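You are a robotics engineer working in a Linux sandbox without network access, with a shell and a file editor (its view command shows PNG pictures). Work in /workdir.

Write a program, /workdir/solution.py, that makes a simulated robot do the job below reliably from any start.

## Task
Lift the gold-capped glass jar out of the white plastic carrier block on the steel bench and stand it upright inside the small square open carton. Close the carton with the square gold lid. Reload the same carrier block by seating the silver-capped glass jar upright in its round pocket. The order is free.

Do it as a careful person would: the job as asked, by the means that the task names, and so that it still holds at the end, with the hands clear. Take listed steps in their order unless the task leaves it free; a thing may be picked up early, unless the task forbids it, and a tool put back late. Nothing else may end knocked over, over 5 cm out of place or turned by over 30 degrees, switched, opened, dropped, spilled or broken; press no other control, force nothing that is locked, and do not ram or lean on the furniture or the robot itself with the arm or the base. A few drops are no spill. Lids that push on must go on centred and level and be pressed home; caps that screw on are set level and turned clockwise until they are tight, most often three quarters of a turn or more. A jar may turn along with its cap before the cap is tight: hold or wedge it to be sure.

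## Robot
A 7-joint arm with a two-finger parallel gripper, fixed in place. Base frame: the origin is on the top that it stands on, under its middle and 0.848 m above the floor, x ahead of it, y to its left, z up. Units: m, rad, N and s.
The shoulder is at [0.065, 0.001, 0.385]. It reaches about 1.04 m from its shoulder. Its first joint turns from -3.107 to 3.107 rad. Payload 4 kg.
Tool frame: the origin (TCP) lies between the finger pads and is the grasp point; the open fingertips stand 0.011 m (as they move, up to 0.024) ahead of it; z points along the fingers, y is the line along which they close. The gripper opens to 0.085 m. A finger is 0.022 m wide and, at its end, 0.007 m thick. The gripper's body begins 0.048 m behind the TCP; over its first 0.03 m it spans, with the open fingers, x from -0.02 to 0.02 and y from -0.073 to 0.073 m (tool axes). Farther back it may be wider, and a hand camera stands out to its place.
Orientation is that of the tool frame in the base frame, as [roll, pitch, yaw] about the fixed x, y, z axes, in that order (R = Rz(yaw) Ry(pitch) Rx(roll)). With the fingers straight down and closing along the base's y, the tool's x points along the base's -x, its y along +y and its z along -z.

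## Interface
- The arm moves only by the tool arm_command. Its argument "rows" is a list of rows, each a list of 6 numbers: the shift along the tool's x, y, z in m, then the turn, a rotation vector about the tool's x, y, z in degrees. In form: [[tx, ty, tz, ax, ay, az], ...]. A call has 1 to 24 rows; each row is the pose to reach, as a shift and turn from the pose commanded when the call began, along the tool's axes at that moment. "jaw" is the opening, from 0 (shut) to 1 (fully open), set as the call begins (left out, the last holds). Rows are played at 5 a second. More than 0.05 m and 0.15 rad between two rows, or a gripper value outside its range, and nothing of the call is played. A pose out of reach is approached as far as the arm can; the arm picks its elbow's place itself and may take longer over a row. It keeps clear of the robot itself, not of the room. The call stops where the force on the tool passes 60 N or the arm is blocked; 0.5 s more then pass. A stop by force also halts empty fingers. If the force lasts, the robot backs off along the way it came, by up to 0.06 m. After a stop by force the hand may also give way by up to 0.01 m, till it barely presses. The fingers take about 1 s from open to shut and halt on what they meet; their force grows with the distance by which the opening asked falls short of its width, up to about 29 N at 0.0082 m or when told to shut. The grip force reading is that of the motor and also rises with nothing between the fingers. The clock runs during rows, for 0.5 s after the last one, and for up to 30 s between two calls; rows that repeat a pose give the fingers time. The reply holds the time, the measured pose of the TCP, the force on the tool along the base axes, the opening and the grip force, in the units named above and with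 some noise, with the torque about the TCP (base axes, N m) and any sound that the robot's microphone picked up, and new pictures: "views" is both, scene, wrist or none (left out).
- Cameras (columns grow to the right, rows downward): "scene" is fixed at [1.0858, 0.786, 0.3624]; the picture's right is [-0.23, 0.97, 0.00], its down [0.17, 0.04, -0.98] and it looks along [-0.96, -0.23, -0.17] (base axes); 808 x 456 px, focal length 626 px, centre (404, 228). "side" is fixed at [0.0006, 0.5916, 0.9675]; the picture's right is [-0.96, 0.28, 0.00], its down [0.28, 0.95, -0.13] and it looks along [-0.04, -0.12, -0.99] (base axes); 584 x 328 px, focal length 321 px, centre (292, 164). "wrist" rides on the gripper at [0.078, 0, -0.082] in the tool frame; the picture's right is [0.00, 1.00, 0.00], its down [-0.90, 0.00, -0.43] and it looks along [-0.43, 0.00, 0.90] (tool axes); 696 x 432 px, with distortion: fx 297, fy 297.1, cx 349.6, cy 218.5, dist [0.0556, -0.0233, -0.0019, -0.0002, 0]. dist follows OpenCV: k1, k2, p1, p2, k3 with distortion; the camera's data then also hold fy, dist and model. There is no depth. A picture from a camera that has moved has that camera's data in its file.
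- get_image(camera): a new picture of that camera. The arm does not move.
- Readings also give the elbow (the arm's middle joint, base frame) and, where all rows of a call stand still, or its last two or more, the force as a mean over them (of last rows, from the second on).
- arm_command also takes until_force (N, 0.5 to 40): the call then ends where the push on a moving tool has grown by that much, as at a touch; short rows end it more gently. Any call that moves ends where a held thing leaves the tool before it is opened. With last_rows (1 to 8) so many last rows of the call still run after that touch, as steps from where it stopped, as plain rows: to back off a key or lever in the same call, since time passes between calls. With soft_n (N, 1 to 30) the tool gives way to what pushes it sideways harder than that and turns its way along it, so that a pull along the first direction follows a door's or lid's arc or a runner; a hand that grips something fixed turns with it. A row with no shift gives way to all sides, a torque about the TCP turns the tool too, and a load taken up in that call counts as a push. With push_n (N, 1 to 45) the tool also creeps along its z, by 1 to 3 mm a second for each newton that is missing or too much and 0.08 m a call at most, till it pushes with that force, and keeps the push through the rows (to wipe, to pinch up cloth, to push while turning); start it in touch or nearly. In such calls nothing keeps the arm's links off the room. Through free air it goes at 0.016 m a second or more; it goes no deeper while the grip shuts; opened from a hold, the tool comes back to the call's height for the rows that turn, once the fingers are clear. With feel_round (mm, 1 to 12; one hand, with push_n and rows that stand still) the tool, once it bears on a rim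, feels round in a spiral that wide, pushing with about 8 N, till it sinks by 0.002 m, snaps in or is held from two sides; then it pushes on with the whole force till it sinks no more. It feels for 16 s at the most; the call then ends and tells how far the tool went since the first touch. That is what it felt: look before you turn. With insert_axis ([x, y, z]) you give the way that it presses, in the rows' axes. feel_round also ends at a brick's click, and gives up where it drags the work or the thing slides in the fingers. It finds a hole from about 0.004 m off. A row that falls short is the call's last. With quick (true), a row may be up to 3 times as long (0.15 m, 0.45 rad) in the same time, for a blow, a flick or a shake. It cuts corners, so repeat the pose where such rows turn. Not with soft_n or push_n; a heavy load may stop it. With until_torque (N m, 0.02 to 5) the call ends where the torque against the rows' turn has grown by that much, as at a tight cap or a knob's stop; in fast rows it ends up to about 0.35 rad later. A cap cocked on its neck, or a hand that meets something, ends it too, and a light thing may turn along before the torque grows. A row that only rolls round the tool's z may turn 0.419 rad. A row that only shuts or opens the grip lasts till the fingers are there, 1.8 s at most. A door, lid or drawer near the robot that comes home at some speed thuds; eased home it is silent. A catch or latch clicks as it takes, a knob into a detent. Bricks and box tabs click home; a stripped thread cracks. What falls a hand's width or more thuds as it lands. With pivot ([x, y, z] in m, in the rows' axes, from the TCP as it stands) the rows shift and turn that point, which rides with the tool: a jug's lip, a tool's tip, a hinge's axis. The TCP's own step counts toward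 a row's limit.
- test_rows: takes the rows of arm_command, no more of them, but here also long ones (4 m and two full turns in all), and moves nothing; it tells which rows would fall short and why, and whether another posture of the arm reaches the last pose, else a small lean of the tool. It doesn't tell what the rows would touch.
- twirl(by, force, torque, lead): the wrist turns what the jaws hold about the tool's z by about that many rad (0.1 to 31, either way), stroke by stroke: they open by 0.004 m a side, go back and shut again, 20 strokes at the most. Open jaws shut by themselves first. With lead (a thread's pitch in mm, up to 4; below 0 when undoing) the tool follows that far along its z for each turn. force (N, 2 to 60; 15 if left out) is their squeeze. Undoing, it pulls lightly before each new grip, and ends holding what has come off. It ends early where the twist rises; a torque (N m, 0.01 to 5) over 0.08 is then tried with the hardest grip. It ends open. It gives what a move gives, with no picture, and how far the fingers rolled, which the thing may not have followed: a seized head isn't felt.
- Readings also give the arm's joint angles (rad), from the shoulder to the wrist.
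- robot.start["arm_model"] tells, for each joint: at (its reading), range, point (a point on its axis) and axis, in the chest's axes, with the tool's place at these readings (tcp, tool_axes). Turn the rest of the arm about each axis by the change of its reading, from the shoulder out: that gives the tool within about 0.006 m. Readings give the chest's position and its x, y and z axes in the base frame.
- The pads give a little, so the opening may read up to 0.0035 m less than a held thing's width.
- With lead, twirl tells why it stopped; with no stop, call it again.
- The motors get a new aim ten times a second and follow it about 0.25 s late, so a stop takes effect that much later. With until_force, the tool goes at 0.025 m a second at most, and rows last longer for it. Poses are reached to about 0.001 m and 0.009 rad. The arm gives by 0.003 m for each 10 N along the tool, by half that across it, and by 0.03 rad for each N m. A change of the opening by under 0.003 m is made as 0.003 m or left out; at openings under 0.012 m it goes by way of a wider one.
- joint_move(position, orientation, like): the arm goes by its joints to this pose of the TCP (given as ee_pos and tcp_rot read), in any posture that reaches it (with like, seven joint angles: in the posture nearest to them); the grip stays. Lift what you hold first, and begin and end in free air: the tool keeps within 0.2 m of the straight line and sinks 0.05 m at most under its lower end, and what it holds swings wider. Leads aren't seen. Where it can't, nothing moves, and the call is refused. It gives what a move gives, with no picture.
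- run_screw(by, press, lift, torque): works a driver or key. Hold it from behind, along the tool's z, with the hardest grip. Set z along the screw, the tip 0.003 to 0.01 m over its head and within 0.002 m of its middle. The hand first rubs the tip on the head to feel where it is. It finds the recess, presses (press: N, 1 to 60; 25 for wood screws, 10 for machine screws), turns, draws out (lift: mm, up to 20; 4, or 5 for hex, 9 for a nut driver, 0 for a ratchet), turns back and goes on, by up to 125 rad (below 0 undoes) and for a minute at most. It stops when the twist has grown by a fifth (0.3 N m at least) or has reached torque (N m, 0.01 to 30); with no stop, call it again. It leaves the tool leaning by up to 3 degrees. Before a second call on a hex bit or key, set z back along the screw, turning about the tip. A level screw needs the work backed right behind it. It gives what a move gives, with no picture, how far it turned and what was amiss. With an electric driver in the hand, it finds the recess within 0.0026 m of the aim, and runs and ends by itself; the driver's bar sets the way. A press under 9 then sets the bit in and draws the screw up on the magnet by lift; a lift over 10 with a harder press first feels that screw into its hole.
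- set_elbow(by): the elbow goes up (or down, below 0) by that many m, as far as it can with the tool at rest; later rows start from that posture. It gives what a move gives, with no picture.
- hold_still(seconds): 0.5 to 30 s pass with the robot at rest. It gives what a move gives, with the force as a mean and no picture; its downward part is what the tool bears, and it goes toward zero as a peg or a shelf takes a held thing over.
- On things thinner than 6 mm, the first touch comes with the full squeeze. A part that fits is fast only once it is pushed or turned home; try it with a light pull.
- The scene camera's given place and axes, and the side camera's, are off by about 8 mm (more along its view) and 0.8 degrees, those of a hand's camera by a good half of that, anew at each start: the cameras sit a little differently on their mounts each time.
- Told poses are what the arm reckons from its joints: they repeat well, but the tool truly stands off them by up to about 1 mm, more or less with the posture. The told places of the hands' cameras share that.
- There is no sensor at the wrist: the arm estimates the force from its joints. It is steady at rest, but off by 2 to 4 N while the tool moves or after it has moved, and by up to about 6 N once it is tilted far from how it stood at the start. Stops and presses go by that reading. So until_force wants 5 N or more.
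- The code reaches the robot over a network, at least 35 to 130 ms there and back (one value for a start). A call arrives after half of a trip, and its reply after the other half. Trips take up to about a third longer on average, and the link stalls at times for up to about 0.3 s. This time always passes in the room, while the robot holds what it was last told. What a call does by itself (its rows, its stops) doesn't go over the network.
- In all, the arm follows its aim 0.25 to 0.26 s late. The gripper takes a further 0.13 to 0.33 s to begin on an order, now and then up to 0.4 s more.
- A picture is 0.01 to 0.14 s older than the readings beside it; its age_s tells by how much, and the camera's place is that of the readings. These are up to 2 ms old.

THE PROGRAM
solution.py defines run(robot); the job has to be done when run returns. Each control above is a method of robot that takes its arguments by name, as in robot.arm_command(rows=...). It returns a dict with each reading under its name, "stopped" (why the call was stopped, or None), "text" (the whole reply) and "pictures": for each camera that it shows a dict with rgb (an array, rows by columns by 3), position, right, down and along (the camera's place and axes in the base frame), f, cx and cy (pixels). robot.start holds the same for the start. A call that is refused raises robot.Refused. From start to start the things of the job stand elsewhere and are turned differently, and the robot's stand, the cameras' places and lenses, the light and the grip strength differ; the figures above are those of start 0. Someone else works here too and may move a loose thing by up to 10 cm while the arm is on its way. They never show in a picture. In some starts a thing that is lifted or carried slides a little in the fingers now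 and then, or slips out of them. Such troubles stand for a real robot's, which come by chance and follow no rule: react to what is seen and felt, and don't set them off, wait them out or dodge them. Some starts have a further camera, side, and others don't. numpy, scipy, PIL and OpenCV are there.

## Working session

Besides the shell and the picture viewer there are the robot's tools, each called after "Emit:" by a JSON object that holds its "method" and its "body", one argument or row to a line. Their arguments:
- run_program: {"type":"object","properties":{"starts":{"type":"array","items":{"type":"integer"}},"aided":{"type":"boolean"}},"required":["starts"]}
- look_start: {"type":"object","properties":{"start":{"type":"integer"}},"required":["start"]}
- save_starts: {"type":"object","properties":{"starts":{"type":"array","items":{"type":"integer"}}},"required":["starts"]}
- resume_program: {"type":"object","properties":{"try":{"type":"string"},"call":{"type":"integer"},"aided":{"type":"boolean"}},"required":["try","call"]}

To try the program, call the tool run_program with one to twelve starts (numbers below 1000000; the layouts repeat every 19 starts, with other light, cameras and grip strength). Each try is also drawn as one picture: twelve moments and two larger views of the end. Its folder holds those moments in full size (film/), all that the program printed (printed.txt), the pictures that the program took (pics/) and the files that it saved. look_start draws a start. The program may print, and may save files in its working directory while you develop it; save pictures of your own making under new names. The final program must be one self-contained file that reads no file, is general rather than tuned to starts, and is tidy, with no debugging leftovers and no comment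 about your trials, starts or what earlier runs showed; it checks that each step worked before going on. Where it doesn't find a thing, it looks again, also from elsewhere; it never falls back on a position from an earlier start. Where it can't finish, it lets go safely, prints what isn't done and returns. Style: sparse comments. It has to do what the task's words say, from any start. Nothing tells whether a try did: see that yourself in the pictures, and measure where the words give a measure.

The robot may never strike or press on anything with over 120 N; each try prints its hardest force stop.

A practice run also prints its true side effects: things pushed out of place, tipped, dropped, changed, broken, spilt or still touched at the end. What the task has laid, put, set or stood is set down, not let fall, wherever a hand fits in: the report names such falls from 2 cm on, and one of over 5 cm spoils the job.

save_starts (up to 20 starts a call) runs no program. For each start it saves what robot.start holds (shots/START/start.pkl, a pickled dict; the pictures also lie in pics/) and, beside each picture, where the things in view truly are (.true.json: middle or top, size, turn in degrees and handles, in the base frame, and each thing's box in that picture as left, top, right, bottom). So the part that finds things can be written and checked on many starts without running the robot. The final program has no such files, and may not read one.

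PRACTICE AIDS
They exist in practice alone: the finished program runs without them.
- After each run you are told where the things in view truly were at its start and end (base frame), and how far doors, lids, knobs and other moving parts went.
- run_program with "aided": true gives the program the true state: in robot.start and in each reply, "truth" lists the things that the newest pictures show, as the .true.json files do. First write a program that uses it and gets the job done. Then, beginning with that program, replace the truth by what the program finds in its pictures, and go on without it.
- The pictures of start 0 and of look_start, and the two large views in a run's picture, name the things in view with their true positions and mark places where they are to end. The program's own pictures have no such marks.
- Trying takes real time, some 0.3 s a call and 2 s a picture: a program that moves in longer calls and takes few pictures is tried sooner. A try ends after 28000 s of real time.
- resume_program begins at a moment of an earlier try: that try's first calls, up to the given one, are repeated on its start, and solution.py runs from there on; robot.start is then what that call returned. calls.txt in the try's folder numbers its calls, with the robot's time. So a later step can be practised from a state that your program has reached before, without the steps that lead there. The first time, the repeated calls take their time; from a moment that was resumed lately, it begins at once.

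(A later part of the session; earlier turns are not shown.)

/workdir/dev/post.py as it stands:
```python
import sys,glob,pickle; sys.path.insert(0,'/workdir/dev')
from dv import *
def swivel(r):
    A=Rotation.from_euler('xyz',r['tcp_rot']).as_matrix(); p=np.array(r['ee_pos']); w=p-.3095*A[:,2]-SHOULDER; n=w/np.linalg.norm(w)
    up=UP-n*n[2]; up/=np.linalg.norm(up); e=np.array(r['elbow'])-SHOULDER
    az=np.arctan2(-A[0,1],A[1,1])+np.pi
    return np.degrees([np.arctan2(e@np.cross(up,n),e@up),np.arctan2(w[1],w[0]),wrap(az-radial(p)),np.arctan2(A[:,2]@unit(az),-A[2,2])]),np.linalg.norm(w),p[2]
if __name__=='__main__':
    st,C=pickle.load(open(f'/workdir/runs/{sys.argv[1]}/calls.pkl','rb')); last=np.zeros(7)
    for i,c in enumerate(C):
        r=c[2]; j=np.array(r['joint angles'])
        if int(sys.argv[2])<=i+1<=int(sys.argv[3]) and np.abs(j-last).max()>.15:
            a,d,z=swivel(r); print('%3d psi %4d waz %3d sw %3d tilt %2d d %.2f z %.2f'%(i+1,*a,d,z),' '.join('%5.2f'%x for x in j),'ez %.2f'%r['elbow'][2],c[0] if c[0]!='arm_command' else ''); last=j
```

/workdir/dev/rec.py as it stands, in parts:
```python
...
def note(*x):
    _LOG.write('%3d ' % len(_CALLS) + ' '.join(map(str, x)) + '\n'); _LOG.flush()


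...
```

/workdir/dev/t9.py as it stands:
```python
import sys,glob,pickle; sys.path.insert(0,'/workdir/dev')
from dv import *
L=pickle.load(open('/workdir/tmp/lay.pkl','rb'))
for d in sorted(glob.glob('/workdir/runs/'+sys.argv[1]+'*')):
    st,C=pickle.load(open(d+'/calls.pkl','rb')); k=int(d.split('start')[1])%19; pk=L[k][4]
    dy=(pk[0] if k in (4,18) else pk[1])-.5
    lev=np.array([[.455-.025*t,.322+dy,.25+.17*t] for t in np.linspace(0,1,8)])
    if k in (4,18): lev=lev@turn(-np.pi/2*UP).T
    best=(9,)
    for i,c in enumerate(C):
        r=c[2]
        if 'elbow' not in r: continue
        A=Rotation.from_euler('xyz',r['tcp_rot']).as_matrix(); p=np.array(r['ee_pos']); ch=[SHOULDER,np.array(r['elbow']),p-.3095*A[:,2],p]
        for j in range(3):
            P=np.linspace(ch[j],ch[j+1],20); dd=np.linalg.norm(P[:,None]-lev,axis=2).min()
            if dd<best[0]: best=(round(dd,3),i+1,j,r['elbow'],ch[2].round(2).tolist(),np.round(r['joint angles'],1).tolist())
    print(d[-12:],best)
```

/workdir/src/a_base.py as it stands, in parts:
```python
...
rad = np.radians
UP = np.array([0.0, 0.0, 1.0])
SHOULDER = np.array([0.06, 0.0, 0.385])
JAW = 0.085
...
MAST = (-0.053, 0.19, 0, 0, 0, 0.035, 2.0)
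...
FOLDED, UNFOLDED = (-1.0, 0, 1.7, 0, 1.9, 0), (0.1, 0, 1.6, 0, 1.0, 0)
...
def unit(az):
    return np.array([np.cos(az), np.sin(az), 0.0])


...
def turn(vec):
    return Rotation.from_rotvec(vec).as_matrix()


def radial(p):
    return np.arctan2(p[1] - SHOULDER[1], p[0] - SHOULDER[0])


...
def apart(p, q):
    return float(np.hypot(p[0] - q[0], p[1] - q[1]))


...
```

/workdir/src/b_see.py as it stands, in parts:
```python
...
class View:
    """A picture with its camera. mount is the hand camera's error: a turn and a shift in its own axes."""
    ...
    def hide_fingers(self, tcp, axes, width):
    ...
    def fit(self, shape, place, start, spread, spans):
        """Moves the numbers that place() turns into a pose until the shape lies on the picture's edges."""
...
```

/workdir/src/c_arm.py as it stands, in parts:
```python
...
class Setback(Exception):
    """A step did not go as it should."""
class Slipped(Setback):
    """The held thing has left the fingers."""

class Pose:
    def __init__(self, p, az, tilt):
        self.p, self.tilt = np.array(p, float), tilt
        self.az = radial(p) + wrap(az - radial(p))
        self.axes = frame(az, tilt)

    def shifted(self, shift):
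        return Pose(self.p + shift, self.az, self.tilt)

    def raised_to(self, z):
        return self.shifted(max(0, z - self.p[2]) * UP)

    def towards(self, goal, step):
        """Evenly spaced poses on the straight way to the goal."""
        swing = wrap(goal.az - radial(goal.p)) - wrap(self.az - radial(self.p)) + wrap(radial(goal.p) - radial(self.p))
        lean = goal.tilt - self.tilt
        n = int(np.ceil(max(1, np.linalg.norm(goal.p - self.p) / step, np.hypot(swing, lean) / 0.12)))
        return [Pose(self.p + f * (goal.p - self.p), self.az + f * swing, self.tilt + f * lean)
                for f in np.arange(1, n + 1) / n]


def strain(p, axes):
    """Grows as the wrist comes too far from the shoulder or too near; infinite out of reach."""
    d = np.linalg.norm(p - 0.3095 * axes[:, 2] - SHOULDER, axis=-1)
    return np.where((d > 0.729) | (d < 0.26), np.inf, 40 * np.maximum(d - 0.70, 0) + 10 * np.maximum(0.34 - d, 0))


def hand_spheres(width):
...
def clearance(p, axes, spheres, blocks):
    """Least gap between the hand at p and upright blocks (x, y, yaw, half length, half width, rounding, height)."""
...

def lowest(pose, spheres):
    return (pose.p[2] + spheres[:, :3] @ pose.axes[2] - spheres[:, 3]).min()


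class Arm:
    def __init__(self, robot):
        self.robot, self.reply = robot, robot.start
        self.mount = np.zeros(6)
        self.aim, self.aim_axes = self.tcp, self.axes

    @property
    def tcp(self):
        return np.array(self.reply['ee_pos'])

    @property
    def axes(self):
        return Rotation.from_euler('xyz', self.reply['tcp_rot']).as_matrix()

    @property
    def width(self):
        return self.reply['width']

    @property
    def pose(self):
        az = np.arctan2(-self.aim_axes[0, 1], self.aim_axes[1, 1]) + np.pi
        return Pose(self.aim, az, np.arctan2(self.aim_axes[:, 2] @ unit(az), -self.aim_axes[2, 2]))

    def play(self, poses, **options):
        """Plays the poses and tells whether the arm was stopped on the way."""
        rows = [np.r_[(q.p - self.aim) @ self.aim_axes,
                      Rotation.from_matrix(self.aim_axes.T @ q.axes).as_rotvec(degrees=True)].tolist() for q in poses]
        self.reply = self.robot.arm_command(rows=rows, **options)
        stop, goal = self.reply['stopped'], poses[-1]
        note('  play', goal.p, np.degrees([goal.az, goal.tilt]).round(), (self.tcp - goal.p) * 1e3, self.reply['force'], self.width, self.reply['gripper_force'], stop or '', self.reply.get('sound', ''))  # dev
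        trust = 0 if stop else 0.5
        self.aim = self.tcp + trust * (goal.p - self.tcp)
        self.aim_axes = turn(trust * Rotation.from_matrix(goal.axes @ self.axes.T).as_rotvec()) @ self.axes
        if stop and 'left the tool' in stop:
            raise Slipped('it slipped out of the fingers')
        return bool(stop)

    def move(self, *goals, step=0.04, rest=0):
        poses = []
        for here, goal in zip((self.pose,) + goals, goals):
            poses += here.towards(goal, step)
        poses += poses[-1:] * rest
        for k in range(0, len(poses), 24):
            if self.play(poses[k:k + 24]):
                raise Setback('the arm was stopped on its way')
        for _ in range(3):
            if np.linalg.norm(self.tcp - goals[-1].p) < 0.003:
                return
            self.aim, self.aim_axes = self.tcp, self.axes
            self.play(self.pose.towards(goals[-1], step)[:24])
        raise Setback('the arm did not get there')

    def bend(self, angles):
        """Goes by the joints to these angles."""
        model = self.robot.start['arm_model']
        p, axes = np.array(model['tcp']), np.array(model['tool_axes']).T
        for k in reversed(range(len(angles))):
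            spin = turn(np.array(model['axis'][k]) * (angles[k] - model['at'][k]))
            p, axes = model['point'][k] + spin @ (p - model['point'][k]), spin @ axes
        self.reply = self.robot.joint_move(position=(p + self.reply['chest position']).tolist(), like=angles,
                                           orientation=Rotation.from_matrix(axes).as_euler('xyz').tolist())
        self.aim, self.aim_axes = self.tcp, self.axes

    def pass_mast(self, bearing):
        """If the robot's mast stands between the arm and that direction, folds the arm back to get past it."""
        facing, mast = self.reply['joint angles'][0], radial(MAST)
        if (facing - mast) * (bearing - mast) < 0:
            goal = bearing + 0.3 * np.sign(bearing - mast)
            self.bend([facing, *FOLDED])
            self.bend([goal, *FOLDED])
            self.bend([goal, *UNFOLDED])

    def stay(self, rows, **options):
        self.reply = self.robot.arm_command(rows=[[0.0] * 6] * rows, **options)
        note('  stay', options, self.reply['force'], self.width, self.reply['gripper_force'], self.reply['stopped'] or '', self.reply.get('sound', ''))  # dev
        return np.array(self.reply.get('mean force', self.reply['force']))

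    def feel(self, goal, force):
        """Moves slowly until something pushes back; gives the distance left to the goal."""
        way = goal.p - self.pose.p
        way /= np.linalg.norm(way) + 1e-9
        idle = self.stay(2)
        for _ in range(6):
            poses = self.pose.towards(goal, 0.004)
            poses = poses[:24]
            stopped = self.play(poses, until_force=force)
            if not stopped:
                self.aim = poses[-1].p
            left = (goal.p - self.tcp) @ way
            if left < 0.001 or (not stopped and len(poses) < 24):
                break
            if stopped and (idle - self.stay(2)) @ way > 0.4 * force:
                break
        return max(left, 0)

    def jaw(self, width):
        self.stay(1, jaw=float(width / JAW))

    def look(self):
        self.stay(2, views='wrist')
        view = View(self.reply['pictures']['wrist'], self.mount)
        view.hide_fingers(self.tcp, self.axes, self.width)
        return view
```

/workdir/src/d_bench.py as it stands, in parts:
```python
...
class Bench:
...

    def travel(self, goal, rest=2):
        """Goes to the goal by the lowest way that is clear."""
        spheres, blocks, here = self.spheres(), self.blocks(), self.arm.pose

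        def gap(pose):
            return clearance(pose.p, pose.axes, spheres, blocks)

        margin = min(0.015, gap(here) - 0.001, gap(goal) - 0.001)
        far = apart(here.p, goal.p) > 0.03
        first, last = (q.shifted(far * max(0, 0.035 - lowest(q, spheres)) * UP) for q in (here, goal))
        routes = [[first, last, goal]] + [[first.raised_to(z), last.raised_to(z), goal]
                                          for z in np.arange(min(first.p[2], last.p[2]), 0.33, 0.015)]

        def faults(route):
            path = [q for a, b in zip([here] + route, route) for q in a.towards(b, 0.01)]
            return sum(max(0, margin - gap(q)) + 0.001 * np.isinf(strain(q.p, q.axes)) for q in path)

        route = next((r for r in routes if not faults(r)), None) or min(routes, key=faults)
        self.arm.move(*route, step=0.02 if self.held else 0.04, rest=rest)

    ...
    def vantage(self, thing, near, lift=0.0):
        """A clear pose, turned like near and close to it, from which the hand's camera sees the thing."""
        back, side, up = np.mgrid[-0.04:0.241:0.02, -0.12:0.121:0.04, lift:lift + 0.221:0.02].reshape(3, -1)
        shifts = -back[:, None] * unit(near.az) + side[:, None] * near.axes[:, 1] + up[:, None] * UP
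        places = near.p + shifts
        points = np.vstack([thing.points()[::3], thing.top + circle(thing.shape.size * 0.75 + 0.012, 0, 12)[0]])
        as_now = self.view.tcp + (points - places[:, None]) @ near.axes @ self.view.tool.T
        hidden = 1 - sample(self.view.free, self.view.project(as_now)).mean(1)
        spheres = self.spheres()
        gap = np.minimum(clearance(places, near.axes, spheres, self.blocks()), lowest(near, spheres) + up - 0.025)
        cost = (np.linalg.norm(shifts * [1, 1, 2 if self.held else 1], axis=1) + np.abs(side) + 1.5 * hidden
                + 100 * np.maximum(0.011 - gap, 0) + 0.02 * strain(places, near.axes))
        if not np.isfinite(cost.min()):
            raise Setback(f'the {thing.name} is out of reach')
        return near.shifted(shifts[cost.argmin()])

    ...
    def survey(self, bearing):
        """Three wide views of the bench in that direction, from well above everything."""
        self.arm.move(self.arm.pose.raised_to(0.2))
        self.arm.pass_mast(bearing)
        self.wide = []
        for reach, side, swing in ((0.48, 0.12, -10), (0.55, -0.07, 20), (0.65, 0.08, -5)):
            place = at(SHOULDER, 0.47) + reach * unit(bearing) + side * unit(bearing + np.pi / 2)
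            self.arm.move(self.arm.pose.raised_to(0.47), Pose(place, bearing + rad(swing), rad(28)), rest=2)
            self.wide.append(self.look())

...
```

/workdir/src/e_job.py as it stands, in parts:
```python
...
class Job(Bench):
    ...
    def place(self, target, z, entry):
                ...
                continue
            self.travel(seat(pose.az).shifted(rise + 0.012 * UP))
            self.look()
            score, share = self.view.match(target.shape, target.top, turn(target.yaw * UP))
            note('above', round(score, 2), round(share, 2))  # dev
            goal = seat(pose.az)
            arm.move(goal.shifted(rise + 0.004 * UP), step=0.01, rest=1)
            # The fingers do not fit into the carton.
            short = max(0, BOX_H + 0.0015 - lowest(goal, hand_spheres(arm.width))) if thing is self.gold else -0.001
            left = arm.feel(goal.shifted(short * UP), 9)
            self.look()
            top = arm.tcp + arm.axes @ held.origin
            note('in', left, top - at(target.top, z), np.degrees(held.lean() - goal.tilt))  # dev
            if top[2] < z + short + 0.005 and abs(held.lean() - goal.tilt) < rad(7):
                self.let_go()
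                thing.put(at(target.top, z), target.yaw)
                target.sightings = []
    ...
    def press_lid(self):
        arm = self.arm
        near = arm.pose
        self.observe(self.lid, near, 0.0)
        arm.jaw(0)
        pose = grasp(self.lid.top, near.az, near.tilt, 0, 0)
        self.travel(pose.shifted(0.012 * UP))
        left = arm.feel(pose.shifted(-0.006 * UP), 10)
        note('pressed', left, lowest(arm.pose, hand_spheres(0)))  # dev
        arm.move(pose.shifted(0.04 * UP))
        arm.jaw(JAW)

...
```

```bash
cd /workdir
python3 - <<'EOF'
s=open('src/c_arm.py').read()
a=s.index("class Arm:")
s=s[:a]+'''class Arm:
    def __init__(self, robot):
        self.robot, self.reply = robot, robot.start
        self.model = {name: np.array(value) for name, value in robot.start['arm_model'].items()}
        self.mount = np.zeros(6)
        self.aim, self.aim_axes = self.tcp, self.axes

    @property
    def tcp(self):
        return np.array(self.reply['ee_pos'])

    @property
    def axes(self):
        return Rotation.from_euler('xyz', self.reply['tcp_rot']).as_matrix()

    @property
    def angles(self):
        return np.array(self.reply['joint angles'])

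    @property
    def width(self):
        return self.reply['width']

    @property
    def pose(self):
        az = np.arctan2(-self.aim_axes[0, 1], self.aim_axes[1, 1]) + np.pi
        return Pose(self.aim, az, np.arctan2(self.aim_axes[:, 2] @ unit(az), -self.aim_axes[2, 2]))

    def chain(self, angles):
        """The places of the joints and of the TCP, and the tool's axes, at these angles."""
        model = self.model
        points, axes = np.vstack([model['point'], model['tcp']]), model['tool_axes'].T
        for k in reversed(range(len(angles))):
            spin = turn(model['axis'][k] * (angles[k] - model['at'][k]))
            points[k + 1:] = points[k] + (points[k + 1:] - points[k]) @ spin.T
            axes = spin @ axes
        return points + self.reply['chest position'], axes

    def posture(self, pose):
        """Joint angles for the pose: elbow up, clear of the mast, and the wrist far from its limits."""
        def errors(angles):
            points, axes = self.chain(angles)
            links = np.linspace(points[[1, 3]], points[[3, 5]], 9).reshape(-1, 3)
            return np.r_[(points[-1] - pose.p) / 0.001, (axes - pose.axes).ravel() / 0.01, angles[2::2] * [1, 0.3, 0.3],
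                         np.maximum(0.115 - np.hypot(*(links[:, :2] - MAST[:2]).T), 0) / 0.01]

        facing = min(radial(wrist(pose.p, pose.axes)), radial(MAST) - 0.6)
        fits = [least_squares(errors, [facing, 1, 0, 1.2, 0, bend, 0], bounds=0.97 * self.model['range'].T, ftol=1e-3)
                for bend in (0.8, -0.8)]
        return min(fits, key=lambda fit: fit.cost).x

    def call(self, control, **arguments):
        """Tells whether the arm was stopped on its way."""
        try:
            self.reply = getattr(self.robot, control)(**arguments)
        except self.robot.Refused as refusal:
            raise Declined(f'the robot refused a move ({refusal})') from refusal
        finally:
            self.aim, self.aim_axes = self.tcp, self.axes
        stop = self.reply['stopped'] or ''
        if 'left the tool' in stop:
            raise Slipped('a thing slipped out of the fingers')
        return bool(stop)

    def play(self, poses, **options):
        rows = [np.r_[(q.p - self.aim) @ self.aim_axes,
                      Rotation.from_matrix(self.aim_axes.T @ q.axes).as_rotvec(degrees=True)].tolist() for q in poses]
        stopped, goal = self.call('arm_command', rows=rows, **options), poses[-1]
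        note('  play', goal.p, np.degrees([goal.az, goal.tilt]).round(), (self.tcp - goal.p) * 1e3, self.reply['force'], self.width, self.reply['gripper_force'], self.reply['stopped'] or '', self.reply.get('sound', ''))  # dev
        if not stopped and np.linalg.norm(goal.p - self.tcp) < 0.003:
            self.aim = (self.tcp + goal.p) / 2
            self.aim_axes = turn(Rotation.from_matrix(goal.axes @ self.axes.T).as_rotvec() / 2) @ self.axes
        return stopped

    def move(self, goal, step=0.04, rest=0):
        """Goes straight to the goal."""
        for _ in range(4):
            if self.play((self.pose.towards(goal, step) + [goal] * rest)[:24]):
                raise Setback('the arm was stopped on its way')
            if np.linalg.norm(self.tcp - goal.p) < 0.003:
                return
        raise Setback('the arm did not get there')

    def bend(self, p, axes, angles):
        """Goes by the joints to the pose, in the posture nearest to these angles."""
        if self.call('joint_move', position=p.tolist(), like=list(map(float, angles)),
                     orientation=Rotation.from_matrix(axes).as_euler('xyz').tolist()):
            raise Setback('the arm was stopped on its way')
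        note('  bend', p, (self.tcp - p) * 1e3, np.round(angles, 2), np.round(self.angles - angles, 2), self.reply['time_s'], self.width, self.reply.get('sound', ''))  # dev

    def swing(self, goal):
        """Goes to the goal by the joints, which keeps the elbow up; straight if the robot finds no such way."""
        try:
            self.bend(goal.p, goal.axes, self.posture(goal))
        except Declined:
            note('  declined')  # dev
            self.move(goal)

    def pass_mast(self, bearing):
        """If the robot's mast stands between the arm and that direction, folds the arm back to get past it."""
        facing, mast = self.angles[0], radial(MAST)
        if facing > mast > bearing:
            for angles in ([facing, *FOLDED], [bearing - 0.3, *FOLDED], [bearing - 0.3, *UNFOLDED]):
                points, axes = self.chain(angles)
                self.bend(points[-1], axes, angles)

    def stay(self, rows, **options):
        """Keeps still; gives the force on the tool."""
        aim = self.aim, self.aim_axes
        if not self.call('arm_command', rows=[[0.0] * 6] * rows, **options):
            self.aim, self.aim_axes = aim
        note('  stay', options, self.reply['force'], self.width, self.reply['gripper_force'], self.reply['stopped'] or '', self.reply.get('sound', ''))  # dev
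        return np.array(self.reply.get('mean force', self.reply['force']))

    def feel(self, goal, force):
        """Moves slowly until something pushes back; gives the distance left to the goal."""
        way = goal.p - self.pose.p
        way /= np.linalg.norm(way) + 1e-9
        idle = self.stay(2)
        for _ in range(6):
            poses = self.pose.towards(goal, 0.004)[:24]
            stopped = self.play(poses, until_force=force)
            if not stopped:
                self.aim = poses[-1].p
            left = (goal.p - self.tcp) @ way
            if left < 0.001 or (not stopped and len(poses) < 24):
                break
            if stopped and (idle - self.stay(2)) @ way > 0.4 * force:
                break
        return max(left, 0)

    def jaw(self, width):
        self.stay(1, jaw=float(width / JAW))

    def look(self):
        self.stay(2, views='wrist')
        view = View(self.reply['pictures']['wrist'], self.mount)
        view.hide_fingers(self.tcp, self.axes, self.width)
        return view
'''
s=s.replace('''class Pose:''','''class Declined(Setback):
    """The robot has refused a call, and nothing has moved."""


class Pose:''',1)
s=s.replace('''def strain(p, axes):''','''def wrist(p, axes):
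    return p - 0.3095 * axes[:, 2]


def strain(p, axes):''').replace("np.linalg.norm(p - 0.3095 * axes[:, 2] - SHOULDER, axis=-1)","np.linalg.norm(wrist(p, axes) - SHOULDER, axis=-1)")
s=s.replace('''def lowest(pose, spheres):
    return (pose.p[2] + spheres[:, :3] @ pose.axes[2] - spheres[:, 3]).min()''','''def lowest(p, axes, spheres):
    return p[..., 2] + (spheres[:, :3] @ axes[2] - spheres[:, 3]).min()''')
open('src/c_arm.py','w').write(s)
s=open('src/a_base.py').read()
s=s.replace("return Rotation.from_rotvec(vec).as_matrix()","return cv2.Rodrigues(np.array(vec, float))[0]")
open('src/a_base.py','w').write(s)
s=open('src/d_bench.py').read()
a=s.index("    def travel("); b=s.index("    def look(self):")
s=s[:a]+'''    def travel(self, goal):
        """Goes to the goal by the lowest way that is clear: up, across and down."""
        arm, spheres, blocks = self.arm, self.spheres(), self.blocks()
        here = arm.pose
        near = apart(here.p, goal.p) < 0.03 and np.abs(here.axes - goal.axes).max() < 0.1
        if near:
            way = [(q.p, q.axes) for q in [here] + here.towards(goal, 0.005)]
        else:
            way = [(points[-1], axes) for points, axes in map(arm.chain, np.linspace(arm.angles, arm.posture(goal), 30))]
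        floor = 0 if near else 0.035
        margin = min([0.015] + [clearance(q.p, q.axes, spheres, blocks) - 0.003 for q in (here, goal)])
        levels = np.arange(min(here.p[2], goal.p[2]), 0.33, 0.01)
        lifts = {(max(0, z - here.p[2]), max(0, z - goal.p[2])) for z in levels}
        lifts |= {(a, b) for a in np.arange(5) * 0.01 for b in np.arange(5) * 0.01}
        lifts = np.array(sorted(lifts))
        cost = lifts.sum(1)
        for f, (p, axes) in zip(np.linspace(0, 1, len(way)), way):
            places = p + np.outer(lifts @ [1 - f, f], UP)
            cost += 100 * (np.maximum(margin - clearance(places, axes, spheres, blocks), 0)
                           + np.maximum(floor - lowest(places, axes, spheres), 0))
        cost[np.isinf(strain(goal.p + np.outer(lifts[:, 1], UP), goal.axes))] += 10
        first, last = lifts[cost.argmin()]
        note('travel', round(first, 3), round(last, 3), round(cost.min(), 2))  # dev
        step = 0.02 if self.held else 0.04
        if first:
            arm.move(here.shifted(first * UP), step)
        (arm.move if near else arm.swing)(goal.shifted(last * UP))
        arm.move(goal, step, rest=1)

'''+s[b:]
s=s.replace("lowest(near, spheres) + up - 0.025","lowest(places, near.axes, spheres) - 0.025")
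s=s.replace('''        self.arm.move(self.arm.pose.raised_to(0.2))
        self.arm.pass_mast(bearing)
''','''        self.arm.move(self.arm.pose.raised_to(0.2))
        if self.arm.tcp[2] > 0.25:
            self.arm.move(self.arm.pose.raised_to(0.47))
        self.arm.pass_mast(bearing)
''').replace("self.arm.move(self.arm.pose.raised_to(0.47), Pose(place, bearing + rad(swing), rad(28)), rest=2)","self.arm.swing(Pose(place, bearing + rad(swing), rad(28)))")
open('src/d_bench.py','w').write(s)
s=open('src/e_job.py').read()
s=s.replace("lowest(goal, hand_spheres(arm.width))","lowest(goal.p, goal.axes, hand_spheres(arm.width))").replace("lowest(arm.pose, hand_spheres(0))","lowest(arm.tcp, arm.axes, hand_spheres(0))")
open('src/e_job.py','w').write(s)
EOF
python3 build.py dev; cat > dev/t10.py <<'EOF'
import sys,pickle,time; sys.path[:0]=['/workdir/src','/workdir']
import builtins; builtins.note=lambda *a:None
from e_job import *
np.set_printoptions(precision=2,suppress=True,linewidth=200)
class R: start=pickle.load(open('/workdir/shots/0/start.pkl','rb'))
arm=Arm(R())
st,C=pickle.load(open('/workdir/runs/015_start101/calls.pkl','rb'))
for i in (2,8,10,17,30,44,54,58,79,90):
    arm.reply=C[i-1][2]; arm.aim,arm.aim_axes=arm.tcp,arm.axes; t=time.time(); q=arm.posture(arm.pose); P,A=arm.chain(q)
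    print(i,q,P[3],((P[-1]-arm.tcp)*1e3),((arm.chain(arm.angles)[0][-1]-arm.tcp)*1e3),round(time.time()-t,2))
EOF
python3 dev/t10.py
```

```text
1066 lines
2 [ 0.94  0.3  -1.12  1.59  0.68  1.13 -0.99] [0.14 0.09 0.79] [0.01 0.02 0.  ] [ 0.32  0.19 -0.03] 0.06
8 [ 1.15  1.28 -0.07  0.56 -0.38  0.97  1.  ] [0.23 0.37 0.51] [0. 0. 0.] [-0.32 -0.02 -0.06] 0.13
10 [ 1.59  1.1  -0.26  0.71  0.44  1.18 -0.88] [0.06 0.37 0.58] [ 0. -0. -0.] [ 0.21 -0.44 -0.79] 0.05
17 [ 1.59  0.57 -0.06  2.02  0.18  0.2  -0.17] [0.06 0.23 0.74] [0. 0. 0.] [ 0.   -0.54 -0.07] 0.04
30 [ 1.56  1.2  -0.    0.78 -0.    0.81  0.  ] [0.07 0.39 0.54] [-0.  0.  0.] [ 0.44 -0.79 -0.4 ] 0.05
44 [ 1.6   1.58  0.09  0.53  1.14  0.61 -1.65] [0.05 0.42 0.38] [ 0.  0. -0.] [-0.1  -0.78 -1.54] 0.09
54 [ 1.46  1.09 -0.01  1.91  0.21 -0.82 -0.02] [0.11 0.37 0.58] [-0. -0. -0.] [ 0.65 -0.29 -0.45] 0.09
58 [ 1.49  1.19 -0.03  1.48  0.22 -0.48 -0.09] [0.1  0.39 0.54] [-0. -0. -0.] [0.96 0.27 0.58] 0.04
79 [ 1.3   0.92  0.    1.43 -0.    0.8  -0.  ] [0.16 0.32 0.64] [ 0. -0. -0.] [-0.04 -0.    0.06] 0.07
90 [ 1.59  0.64 -0.06  1.78  0.06  0.72 -0.05] [0.06 0.25 0.72] [0. 0. 0.] [ 0.69 -0.65 -0.29] 0.06
```

```bash
cd /workdir && cat src/a_base.py && cat src/b_see.py
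```

```text
"""Packs the gold-capped jar in its carton, closes it, and reloads the carrier with the silver-capped jar."""
import cv2
import numpy as np
from scipy import fft, ndimage
from scipy.optimize import least_squares
from scipy.spatial.transform import Rotation

rad = np.radians
UP = np.array([0.0, 0.0, 1.0])
SHOULDER = np.array([0.06, 0.0, 0.385])
JAW = 0.085
# The robot's own mast and base plate, as blocks for clearance().
MAST = (-0.053, 0.19, 0, 0, 0, 0.035, 2.0)
PLATE = (0.02, 0.05, 0, 0.12, 0.18, 0, 0.1)
# Joints 2 to 7 with the hand above the shoulder, and with it well above the bench.
FOLDED, UNFOLDED = (-1.0, 0, 1.7, 0, 1.9, 0), (0.1, 0, 1.6, 0, 1.0, 0)

JAR_R, JAR_H, CAP_H = 0.028, 0.049, 0.021
BOX_W, BOX_H, BOX_FLOOR = 0.068, 0.054, 0.003
LID_W, LID_H, LID_SEATED = 0.077, 0.016, 0.058
COLLAR_R, COLLAR_H, POCKET_FLOOR, SEATED = 0.0405, 0.089, 0.062, 0.111
BASE_L, BASE_W, BASE_H = 0.147, 0.111, 0.038


def unit(az):
    return np.array([np.cos(az), np.sin(az), 0.0])


def wrap(a, period=2 * np.pi):
    return (a + period / 2) % period - period / 2


def turn(vec):
    return cv2.Rodrigues(np.array(vec, float))[0]


def radial(p):
    return np.arctan2(p[1] - SHOULDER[1], p[0] - SHOULDER[0])


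def at(p, z):
    return np.array([p[0], p[1], z])


def apart(p, q):
    return float(np.hypot(p[0] - q[0], p[1] - q[1]))


def frame(az, tilt):
    """Tool axes: fingers leaning by tilt towards az, closing level, camera on the az side."""
    z = np.sin(tilt) * unit(az) - np.cos(tilt) * UP
    x = np.cos(tilt) * unit(az) + np.sin(tilt) * UP
    return np.c_[x, np.cross(z, x), z]


def fingertip(width):
    return np.interp(width, [0, 0.03, 0.056, 0.077, 0.085], [0.0242, 0.0236, 0.0199, 0.014, 0.0109])
from a_base import *  # build: drop

# ---------------------------------------------------------------- edge models

GREY, YELLOW = 0, 1
ALWAYS, FACING, AVERTED, INSIDE, BESIDE = range(5)


def circle(r, z, n, arc=np.pi):
    a = (np.arange(n // 2) + 0.5) / (n // 2) * arc - arc / 2
    normal = np.array([unit(t) for t in np.r_[a, a + np.pi]])
    return normal * r + z * UP, normal


def rectangle(length, width, z, n, part=0.85):
    points, normals = [], []
    for k in range(4):
        out, side = (length, width) if k % 2 == 0 else (width, length)
        for t in np.linspace(-part, part, n // 4):
            points.append(unit(k * np.pi / 2) * out / 2 + unit((k + 1) * np.pi / 2) * t * side / 2 + z * UP)
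            normals.append(unit(k * np.pi / 2))
    return np.array(points), np.array(normals)


class Shape:
    """Level outlines below the middle of a thing's top. Each has a channel, a sign
    (1: inner side brighter, -1: darker, 0: either) and a rule for when it shows.
    band holds points that are all lit alike."""

    def __init__(self, period, opening, *outlines, band=None):
        self.period, self.opening, self.band = period, opening, band
        self.points = np.vstack([o[0][0] for o in outlines])
        self.normals = np.vstack([o[0][1] for o in outlines])
        self.channel, self.sign, self.rule = (
            np.concatenate([np.full(len(o[0][0]), o[k]) for o in outlines]) for k in (1, 2, 3))
        self.size = np.hypot(*self.points[:, :2].T).max()

    def shown(self, eye):
        ray = eye - self.points
        facing = np.sum(ray * self.normals, 1) > 0
        rim = self.points[:, :2] - ray[:, :2] * (self.points[:, 2] / ray[:, 2])[:, None]
        reach = np.abs(rim).max(1) if self.period == np.pi / 2 else np.hypot(*rim.T)
        middle = np.hypot(*((rim + self.points[:, :2]) / 2).T)
        beside = np.minimum(reach, middle) > COLLAR_R + 0.004
        return np.choose(self.rule, [True, facing, ~facing, reach < self.opening, beside])


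CAP = Shape(0, 0,
            (circle(0.0276, 0, 48), GREY, 0, ALWAYS),
            (circle(0.0245, 0, 48), GREY, 0, ALWAYS),
            band=np.vstack([circle(r, 0, 48)[0] for r in (0.0254, 0.0267)]))
LID = Shape(np.pi / 2, 0,
            (rectangle(LID_W, LID_W, 0, 56), YELLOW, 1, AVERTED),
            (rectangle(LID_W, LID_W, 0, 56), GREY, 1, FACING),
            (rectangle(LID_W, LID_W, -LID_H, 56), YELLOW, 1, FACING))
RIM = ((rectangle(BOX_W, BOX_W, 0, 56), GREY, 0, ALWAYS),
       (rectangle(0.062, 0.062, 0, 56), GREY, -1, ALWAYS))
EMPTY_BOX = Shape(np.pi / 2, 0.030, *RIM,
                  (rectangle(0.062, 0.062, BOX_FLOOR - BOX_H, 32), GREY, -1, INSIDE))
BOX = Shape(np.pi / 2, 0, *RIM)
BLOCK = ((rectangle(BASE_L - 0.0015, BASE_W - 0.0015, BASE_H - COLLAR_H, 80, 0.75), GREY, 0, BESIDE),)
LOADED_CARRIER = Shape(np.pi, 0, *BLOCK,
                       (circle(COLLAR_R, 0, 24, rad(100)), GREY, 1, FACING),
                       (circle(0.0276, SEATED - COLLAR_H, 24), GREY, 0, ALWAYS),
                       (circle(0.0245, SEATED - COLLAR_H, 24), GREY, 0, ALWAYS))
EMPTY_CARRIER = Shape(np.pi, 0.028, *BLOCK,
                      (circle(COLLAR_R, 0, 40, rad(100)), GREY, 1, ALWAYS),
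                      (circle(0.0297, 0, 32, rad(100)), GREY, -1, ALWAYS),
                      (circle(0.0286, POCKET_FLOOR - COLLAR_H, 48), GREY, -1, INSIDE))


# ---------------------------------------------------------------- pictures

def sample(image, uv):
    uv = np.asarray(uv, np.float32)
    flat = uv.reshape(len(uv), -1, 2)
    out = cv2.remap(image, flat[..., 0], flat[..., 1], cv2.INTER_LINEAR)
    return out.reshape(uv.shape[:-1] + image.shape[2:])


class View:
    """A picture with its camera. mount is the hand camera's error: a turn and a shift in its own axes."""

    def __init__(self, picture, mount=None):
        self.picture = picture
        self.mount = np.zeros(6) if mount is None else mount
        u, _, vt = np.linalg.svd(np.array([picture['right'], picture['down'], picture['along']]).T)
        self.told_axes, self.told_eye = u @ vt, np.array(picture['position'])
        self.rgb = np.asarray(picture['rgb'], np.float32)
        r, g, b = np.moveaxis(cv2.GaussianBlur(self.rgb, (0, 0), 0.7) + 12, 2, 0)
        self.grey = 120 * np.log((r + g + b) / 3 + 30)
        self.yellow = cv2.GaussianBlur(100 * np.log((r + g) / (2 * b)), (0, 0), 0.7)
        self.slopes = np.dstack([cv2.Sobel(c, cv2.CV_32F, dx, 1 - dx, scale=0.125)
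                                 for c in (self.grey, self.yellow) for dx in (1, 0)])
        self.tcp = self.tool = None
        self.free = np.zeros(self.grey.shape, np.float32)
        self.free[3:-3, 3:-3] = 1

    @property
    def eye(self):
        return self.told_eye + self.told_axes @ self.mount[3:]

    @property
    def axes(self):
        return self.told_axes @ turn(self.mount[:3])

    def project(self, points):
        p = self.picture
        c = (points - self.eye) @ self.axes
        depth = np.maximum(c[..., 2], 1e-3)
        x, y = np.clip(c[..., 0] / depth, -1.6, 1.6), np.clip(c[..., 1] / depth, -1.2, 1.2)
        k1, k2, p1, p2, k3 = p.get('dist', np.zeros(5))
        r2 = x * x + y * y
        gain = 1 + r2 * (k1 + r2 * (k2 + r2 * k3))
        u = p['f'] * (x * gain + 2 * p1 * x * y + p2 * (r2 + 2 * x * x)) + p['cx']
        v = p.get('fy', p['f']) * (y * gain + p1 * (r2 + 2 * y * y) + 2 * p2 * x * y) + p['cy']
        return np.where(c[..., 2:] > 0.01, np.stack([u, v], -1), -99)

    def cast(self, uv, z):
        """Where a pixel's ray meets the level z."""
        p = self.picture
        lens = np.array([[p['f'], 0, p['cx']], [0, p.get('fy', p['f']), p['cy']], [0, 0, 1]])
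        x, y = cv2.undistortPoints(np.float64(uv).reshape(1, 1, 2), lens, p.get('dist', np.zeros(5)))[0, 0]
        ray = self.axes @ [x, y, 1]
        return self.eye + ray * (z - self.eye[2]) / min(ray[2], -0.02)

    def hide(self, points, margin):
        hull = cv2.convexHull(np.round(self.project(points)).astype(np.int32))
        cv2.fillConvexPoly(self.free, hull, 0)
        cv2.polylines(self.free, [hull], True, 0, 2 * margin)

    def hide_fingers(self, tcp, axes, width):
        self.tcp, self.tool = tcp, axes
        tip, y = fingertip(width), width / 2
        pad = [(0.011, y, tip), (0.011, y + 0.008, tip), (0.011, y, tip - 0.04), (0.012, y + 0.02, tip - 0.04)]
        link = [(0.018, y + 0.004, tip - 0.04), (0.018, y + 0.028, tip - 0.045), (0.02, 0.012, -0.075),
                (0.02, 0.07, -0.065)]
        for part in (pad, link):
            for side in (-1, 1):
                corners = np.array([(s * x, side * y, z) for x, y, z in part for s in (-1, 1)])
                self.hide(tcp + corners @ axes.T, 6 if self.mount.any() else 22)
        self.free[-14:] = 0

    def outline(self, shape, origin, axes):
        """The shape's points in the picture, their outward normals there, and which of them show."""
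        points = origin + shape.points @ axes.T
        uv = self.project(points)
        along = self.project(points + 1e-4 * np.cross(UP, shape.normals) @ axes.T) - uv
        normal = along[:, ::-1] * [-1, 1] / (np.linalg.norm(along, axis=1)[:, None] + 1e-9)
        shown = shape.shown((self.eye - origin) @ axes)
        return uv, normal, shown, shown & (sample(self.free, uv) > 0.99)

    def edges(self, shape, uv, normal, offsets):
        """Edge strength and edge likeness (-1 to 1) at offsets along the normals."""
        slopes = sample(self.slopes, uv[:, None] + offsets[:, None] * normal[:, None])
        g = np.where(shape.channel[:, None, None] == GREY, slopes[..., :2], slopes[..., 2:])
        across = -np.sum(g * normal[:, None], 2)
        power = np.sum(g * g, 2)
        across = np.where(shape.sign[:, None] == 0, np.abs(across), np.maximum(across * shape.sign[:, None], 0))
        return across, np.maximum(2 * across ** 2 - power, -0.3 * power) / (power + 1.5)

    def match(self, shape, origin, axes):
        """How well the shape fits there (up to 1), and the share of it that is in sight."""
        uv, normal, shown, seen = self.outline(shape, origin, axes)
        if seen.sum() < 8:
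            return 0.0, 0.0
        likeness = self.edges(shape, uv, normal, np.array([-0.6, 0, 0.6]))[1].max(1)
        score = float(likeness[seen].mean())
        if shape.band is not None:
            uv = self.project(origin + shape.band @ axes.T)
            grey = sample(self.grey, uv)[sample(self.free, uv) > 0.99]
            score -= 0.02 * np.abs(grey - np.median(grey)).mean() - 0.08 if len(grey) else 0
        return score, seen.sum() / shown.sum()

    def fit(self, shape, place, start, spread, spans):
        """Moves the numbers that place() turns into a pose until the shape lies on the picture's edges."""
        x, spread = np.array(start, float), np.array(spread, float)
        for span in spans:
            uv, normal, _, seen = self.outline(shape, *place(x))
            offsets = np.arange(-span, span + 0.1, 0.25)
            strength, likeness = self.edges(shape, uv, normal, offsets)
            peak = (strength >= np.roll(strength, 1, 1)) & (strength > np.roll(strength, -1, 1))
            peak[:, [0, -1]] = False
            merit = peak * np.maximum(likeness, 0) * strength ** 0.3 * np.exp(-(offsets / span) ** 2)
            best = merit.argmax(1)
            rows = np.arange(len(uv))
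            weight = seen * peak[rows, best] * np.maximum(likeness[rows, best], 0)
            slope = np.array([np.sum((self.outline(shape, *place(x + 0.01 * step))[0] - uv) * normal, 1) * 100
                              for step in np.diag(spread)]).T
            move = np.zeros(len(x))
            for _ in range(4):
                w = weight / (1 + ((offsets[best] - slope @ move) / (0.3 * span)) ** 2)
                move = np.linalg.solve(slope.T * w @ slope + np.eye(len(x)),
                                       slope.T * w @ offsets[best] - (x - start) / spread)
            x += move * spread
        return x

    def settle(self, shape, place, starts, spread):
        """The best fit that can be reached from any of the starts."""
        def merit(x):
            return self.match(shape, *place(x))[0]

        starts = sorted(starts, key=merit, reverse=True)[:3]
        spans = (4, 3, 2, 2) if shape.band is None else (2, 2, 1.5)
        return max((self.fit(shape, place, x, spread, spans) for x in starts), key=merit)

    def search(self, shape, z, around, radius, count):
        """The best fitting places (x, y, yaw) of an upright shape with its top at z."""
        cell = np.clip(np.linalg.norm(self.eye - at(around, z)) / 380, 0.0006, 0.002)
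        n = fft.next_fast_len(int(2 * (radius + shape.size) / cell) + 4)
        line = (np.arange(n) - n // 2) * cell
        xs, ys = np.meshgrid(around[0] + line, around[1] + line, indexing='ij')
        used = np.isin(shape.rule, (ALWAYS, AVERTED, BESIDE))
        layers = []
        for level in np.unique(shape.points[used, 2]):
            pick = used & (shape.points[:, 2] == level)
            uv = self.project(np.dstack([xs, ys, np.full_like(xs, z + level)]))
            plane = sample((self.grey, self.yellow)[shape.channel[pick][0]], uv)
            g = cv2.Sobel(plane, cv2.CV_32F, 0, 1, scale=0.125) + 1j * cv2.Sobel(plane, cv2.CV_32F, 1, 0, scale=0.125)
            field = ndimage.gaussian_filter(g * g / (np.abs(g) ** 2 + 2) * (sample(self.free, uv) > 0.99), 0.7)
            layers.append((pick, fft.fft2(field.astype(np.complex64))))
        best, yaws = np.full((n, n), -1.0), np.zeros((n, n))
        for yaw in np.arange(0, shape.period + 1e-6, 0.003 / shape.size):
            total = 0
            for pick, spectrum in layers:
                i, j = np.round(shape.points[pick] @ turn(yaw * UP).T / cell).astype(int)[:, :2].T
                normal = shape.normals[pick] @ turn(yaw * UP).T
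                kernel = np.zeros((n, n), np.complex64)
                np.add.at(kernel, (i, j), (normal[:, 0] + 1j * normal[:, 1]) ** 2)
                total = total + spectrum * np.conj(fft.fft2(kernel))
            score = fft.ifft2(total).real / used.sum()
            yaws[score > best] = yaw
            best = np.maximum(best, score)
        peaks = (best == ndimage.maximum_filter(best, int(0.008 / cell))) & (best > 0.1)
        peaks &= np.hypot(xs - around[0], ys - around[1]) < radius
        order = np.argsort(-best[peaks])[:count]
        return np.c_[xs[peaks], ys[peaks], yaws[peaks]][order]

    def find(self, shape, z, around, radius, count=6):
        """Sightings of an upright shape, the best first."""
        found = []
        for x, y, yaw in self.search(shape, z, around, radius, count):
            top = np.array([x, y, z])
            ray = top - self.eye
            basis = np.c_[np.eye(3)[:, :2], ray]

            def place(v):
                return top + basis @ v[:3], turn(v[3] * UP)

            steps = [0] if shape.band is None else np.arange(-4, 5) * 0.0012
            starts = [(dx, dy, 0, yaw) for dx in steps for dy in steps]
            v = self.settle(shape, place, starts, [0.005, 0.005, 0.002 / np.linalg.norm(ray), 0.1])
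            found.append(Sighting(self, shape, z, place(v)[0], v[3], *self.match(shape, *place(v))))
        return sorted(found, key=lambda s: -s.score * min(1, s.share / 0.8))


class Sighting:
    def __init__(self, view, shape, z, top, yaw, score, share):
        self.view, self.shape, self.z, self.score, self.share = view, shape, z, score, share
        self.local = (top - view.eye) @ view.axes
        self.heading = unit(yaw) @ view.axes

    @property
    def top(self):
        ray = self.view.axes @ self.local
        return self.view.eye + ray * (self.z - self.view.eye[2]) / ray[2]

    @property
    def height(self):
        """The top's height as told by its size in the picture."""
        return (self.view.eye + self.view.axes @ self.local)[2]

    @property
    def yaw(self):
        x, y, _ = self.view.axes @ self.heading
        return np.arctan2(y, x)

    def tint(self, inner, outer):
        """Median yellowness of a ring around the top's middle."""
        points = np.vstack([circle(r, 0, 24)[0] for r in np.linspace(inner, outer, 4)])
        uv = self.view.project(self.top + points)
        values = sample(self.view.yellow, uv)[sample(self.view.free, uv) > 0.99]
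        return float(np.median(values)) if len(values) else 0.0


def calibrate(mount, groups):
    """Sets the mount so that the sightings within each group, of one thing at one place, agree."""
    groups = [g for g in groups if g]

    def errors(x):
        axes, out = turn(x[:3]), [x[:3] / 0.008, x[3:6] / 0.004]
        for k, group in enumerate(groups):
            for s in group:
                local = ((at(x[6 + 2 * k:], s.z) - s.view.told_eye) @ s.view.told_axes - x[3:6]) @ axes
                reach = np.linalg.norm(s.local)
                ray = s.local / reach
                out.append(np.cross(local, ray) / (0.0005 + 0.0015 * reach))
                out.append([(local @ ray - reach) / (0.0007 + 0.06 * reach ** 2)])
        return np.concatenate(out)

    start = np.concatenate([mount] + [g[-1].top[:2] for g in groups])
    mount[:] = least_squares(errors, start, loss='soft_l1', f_scale=1.5, x_scale=0.001).x[:6]
```

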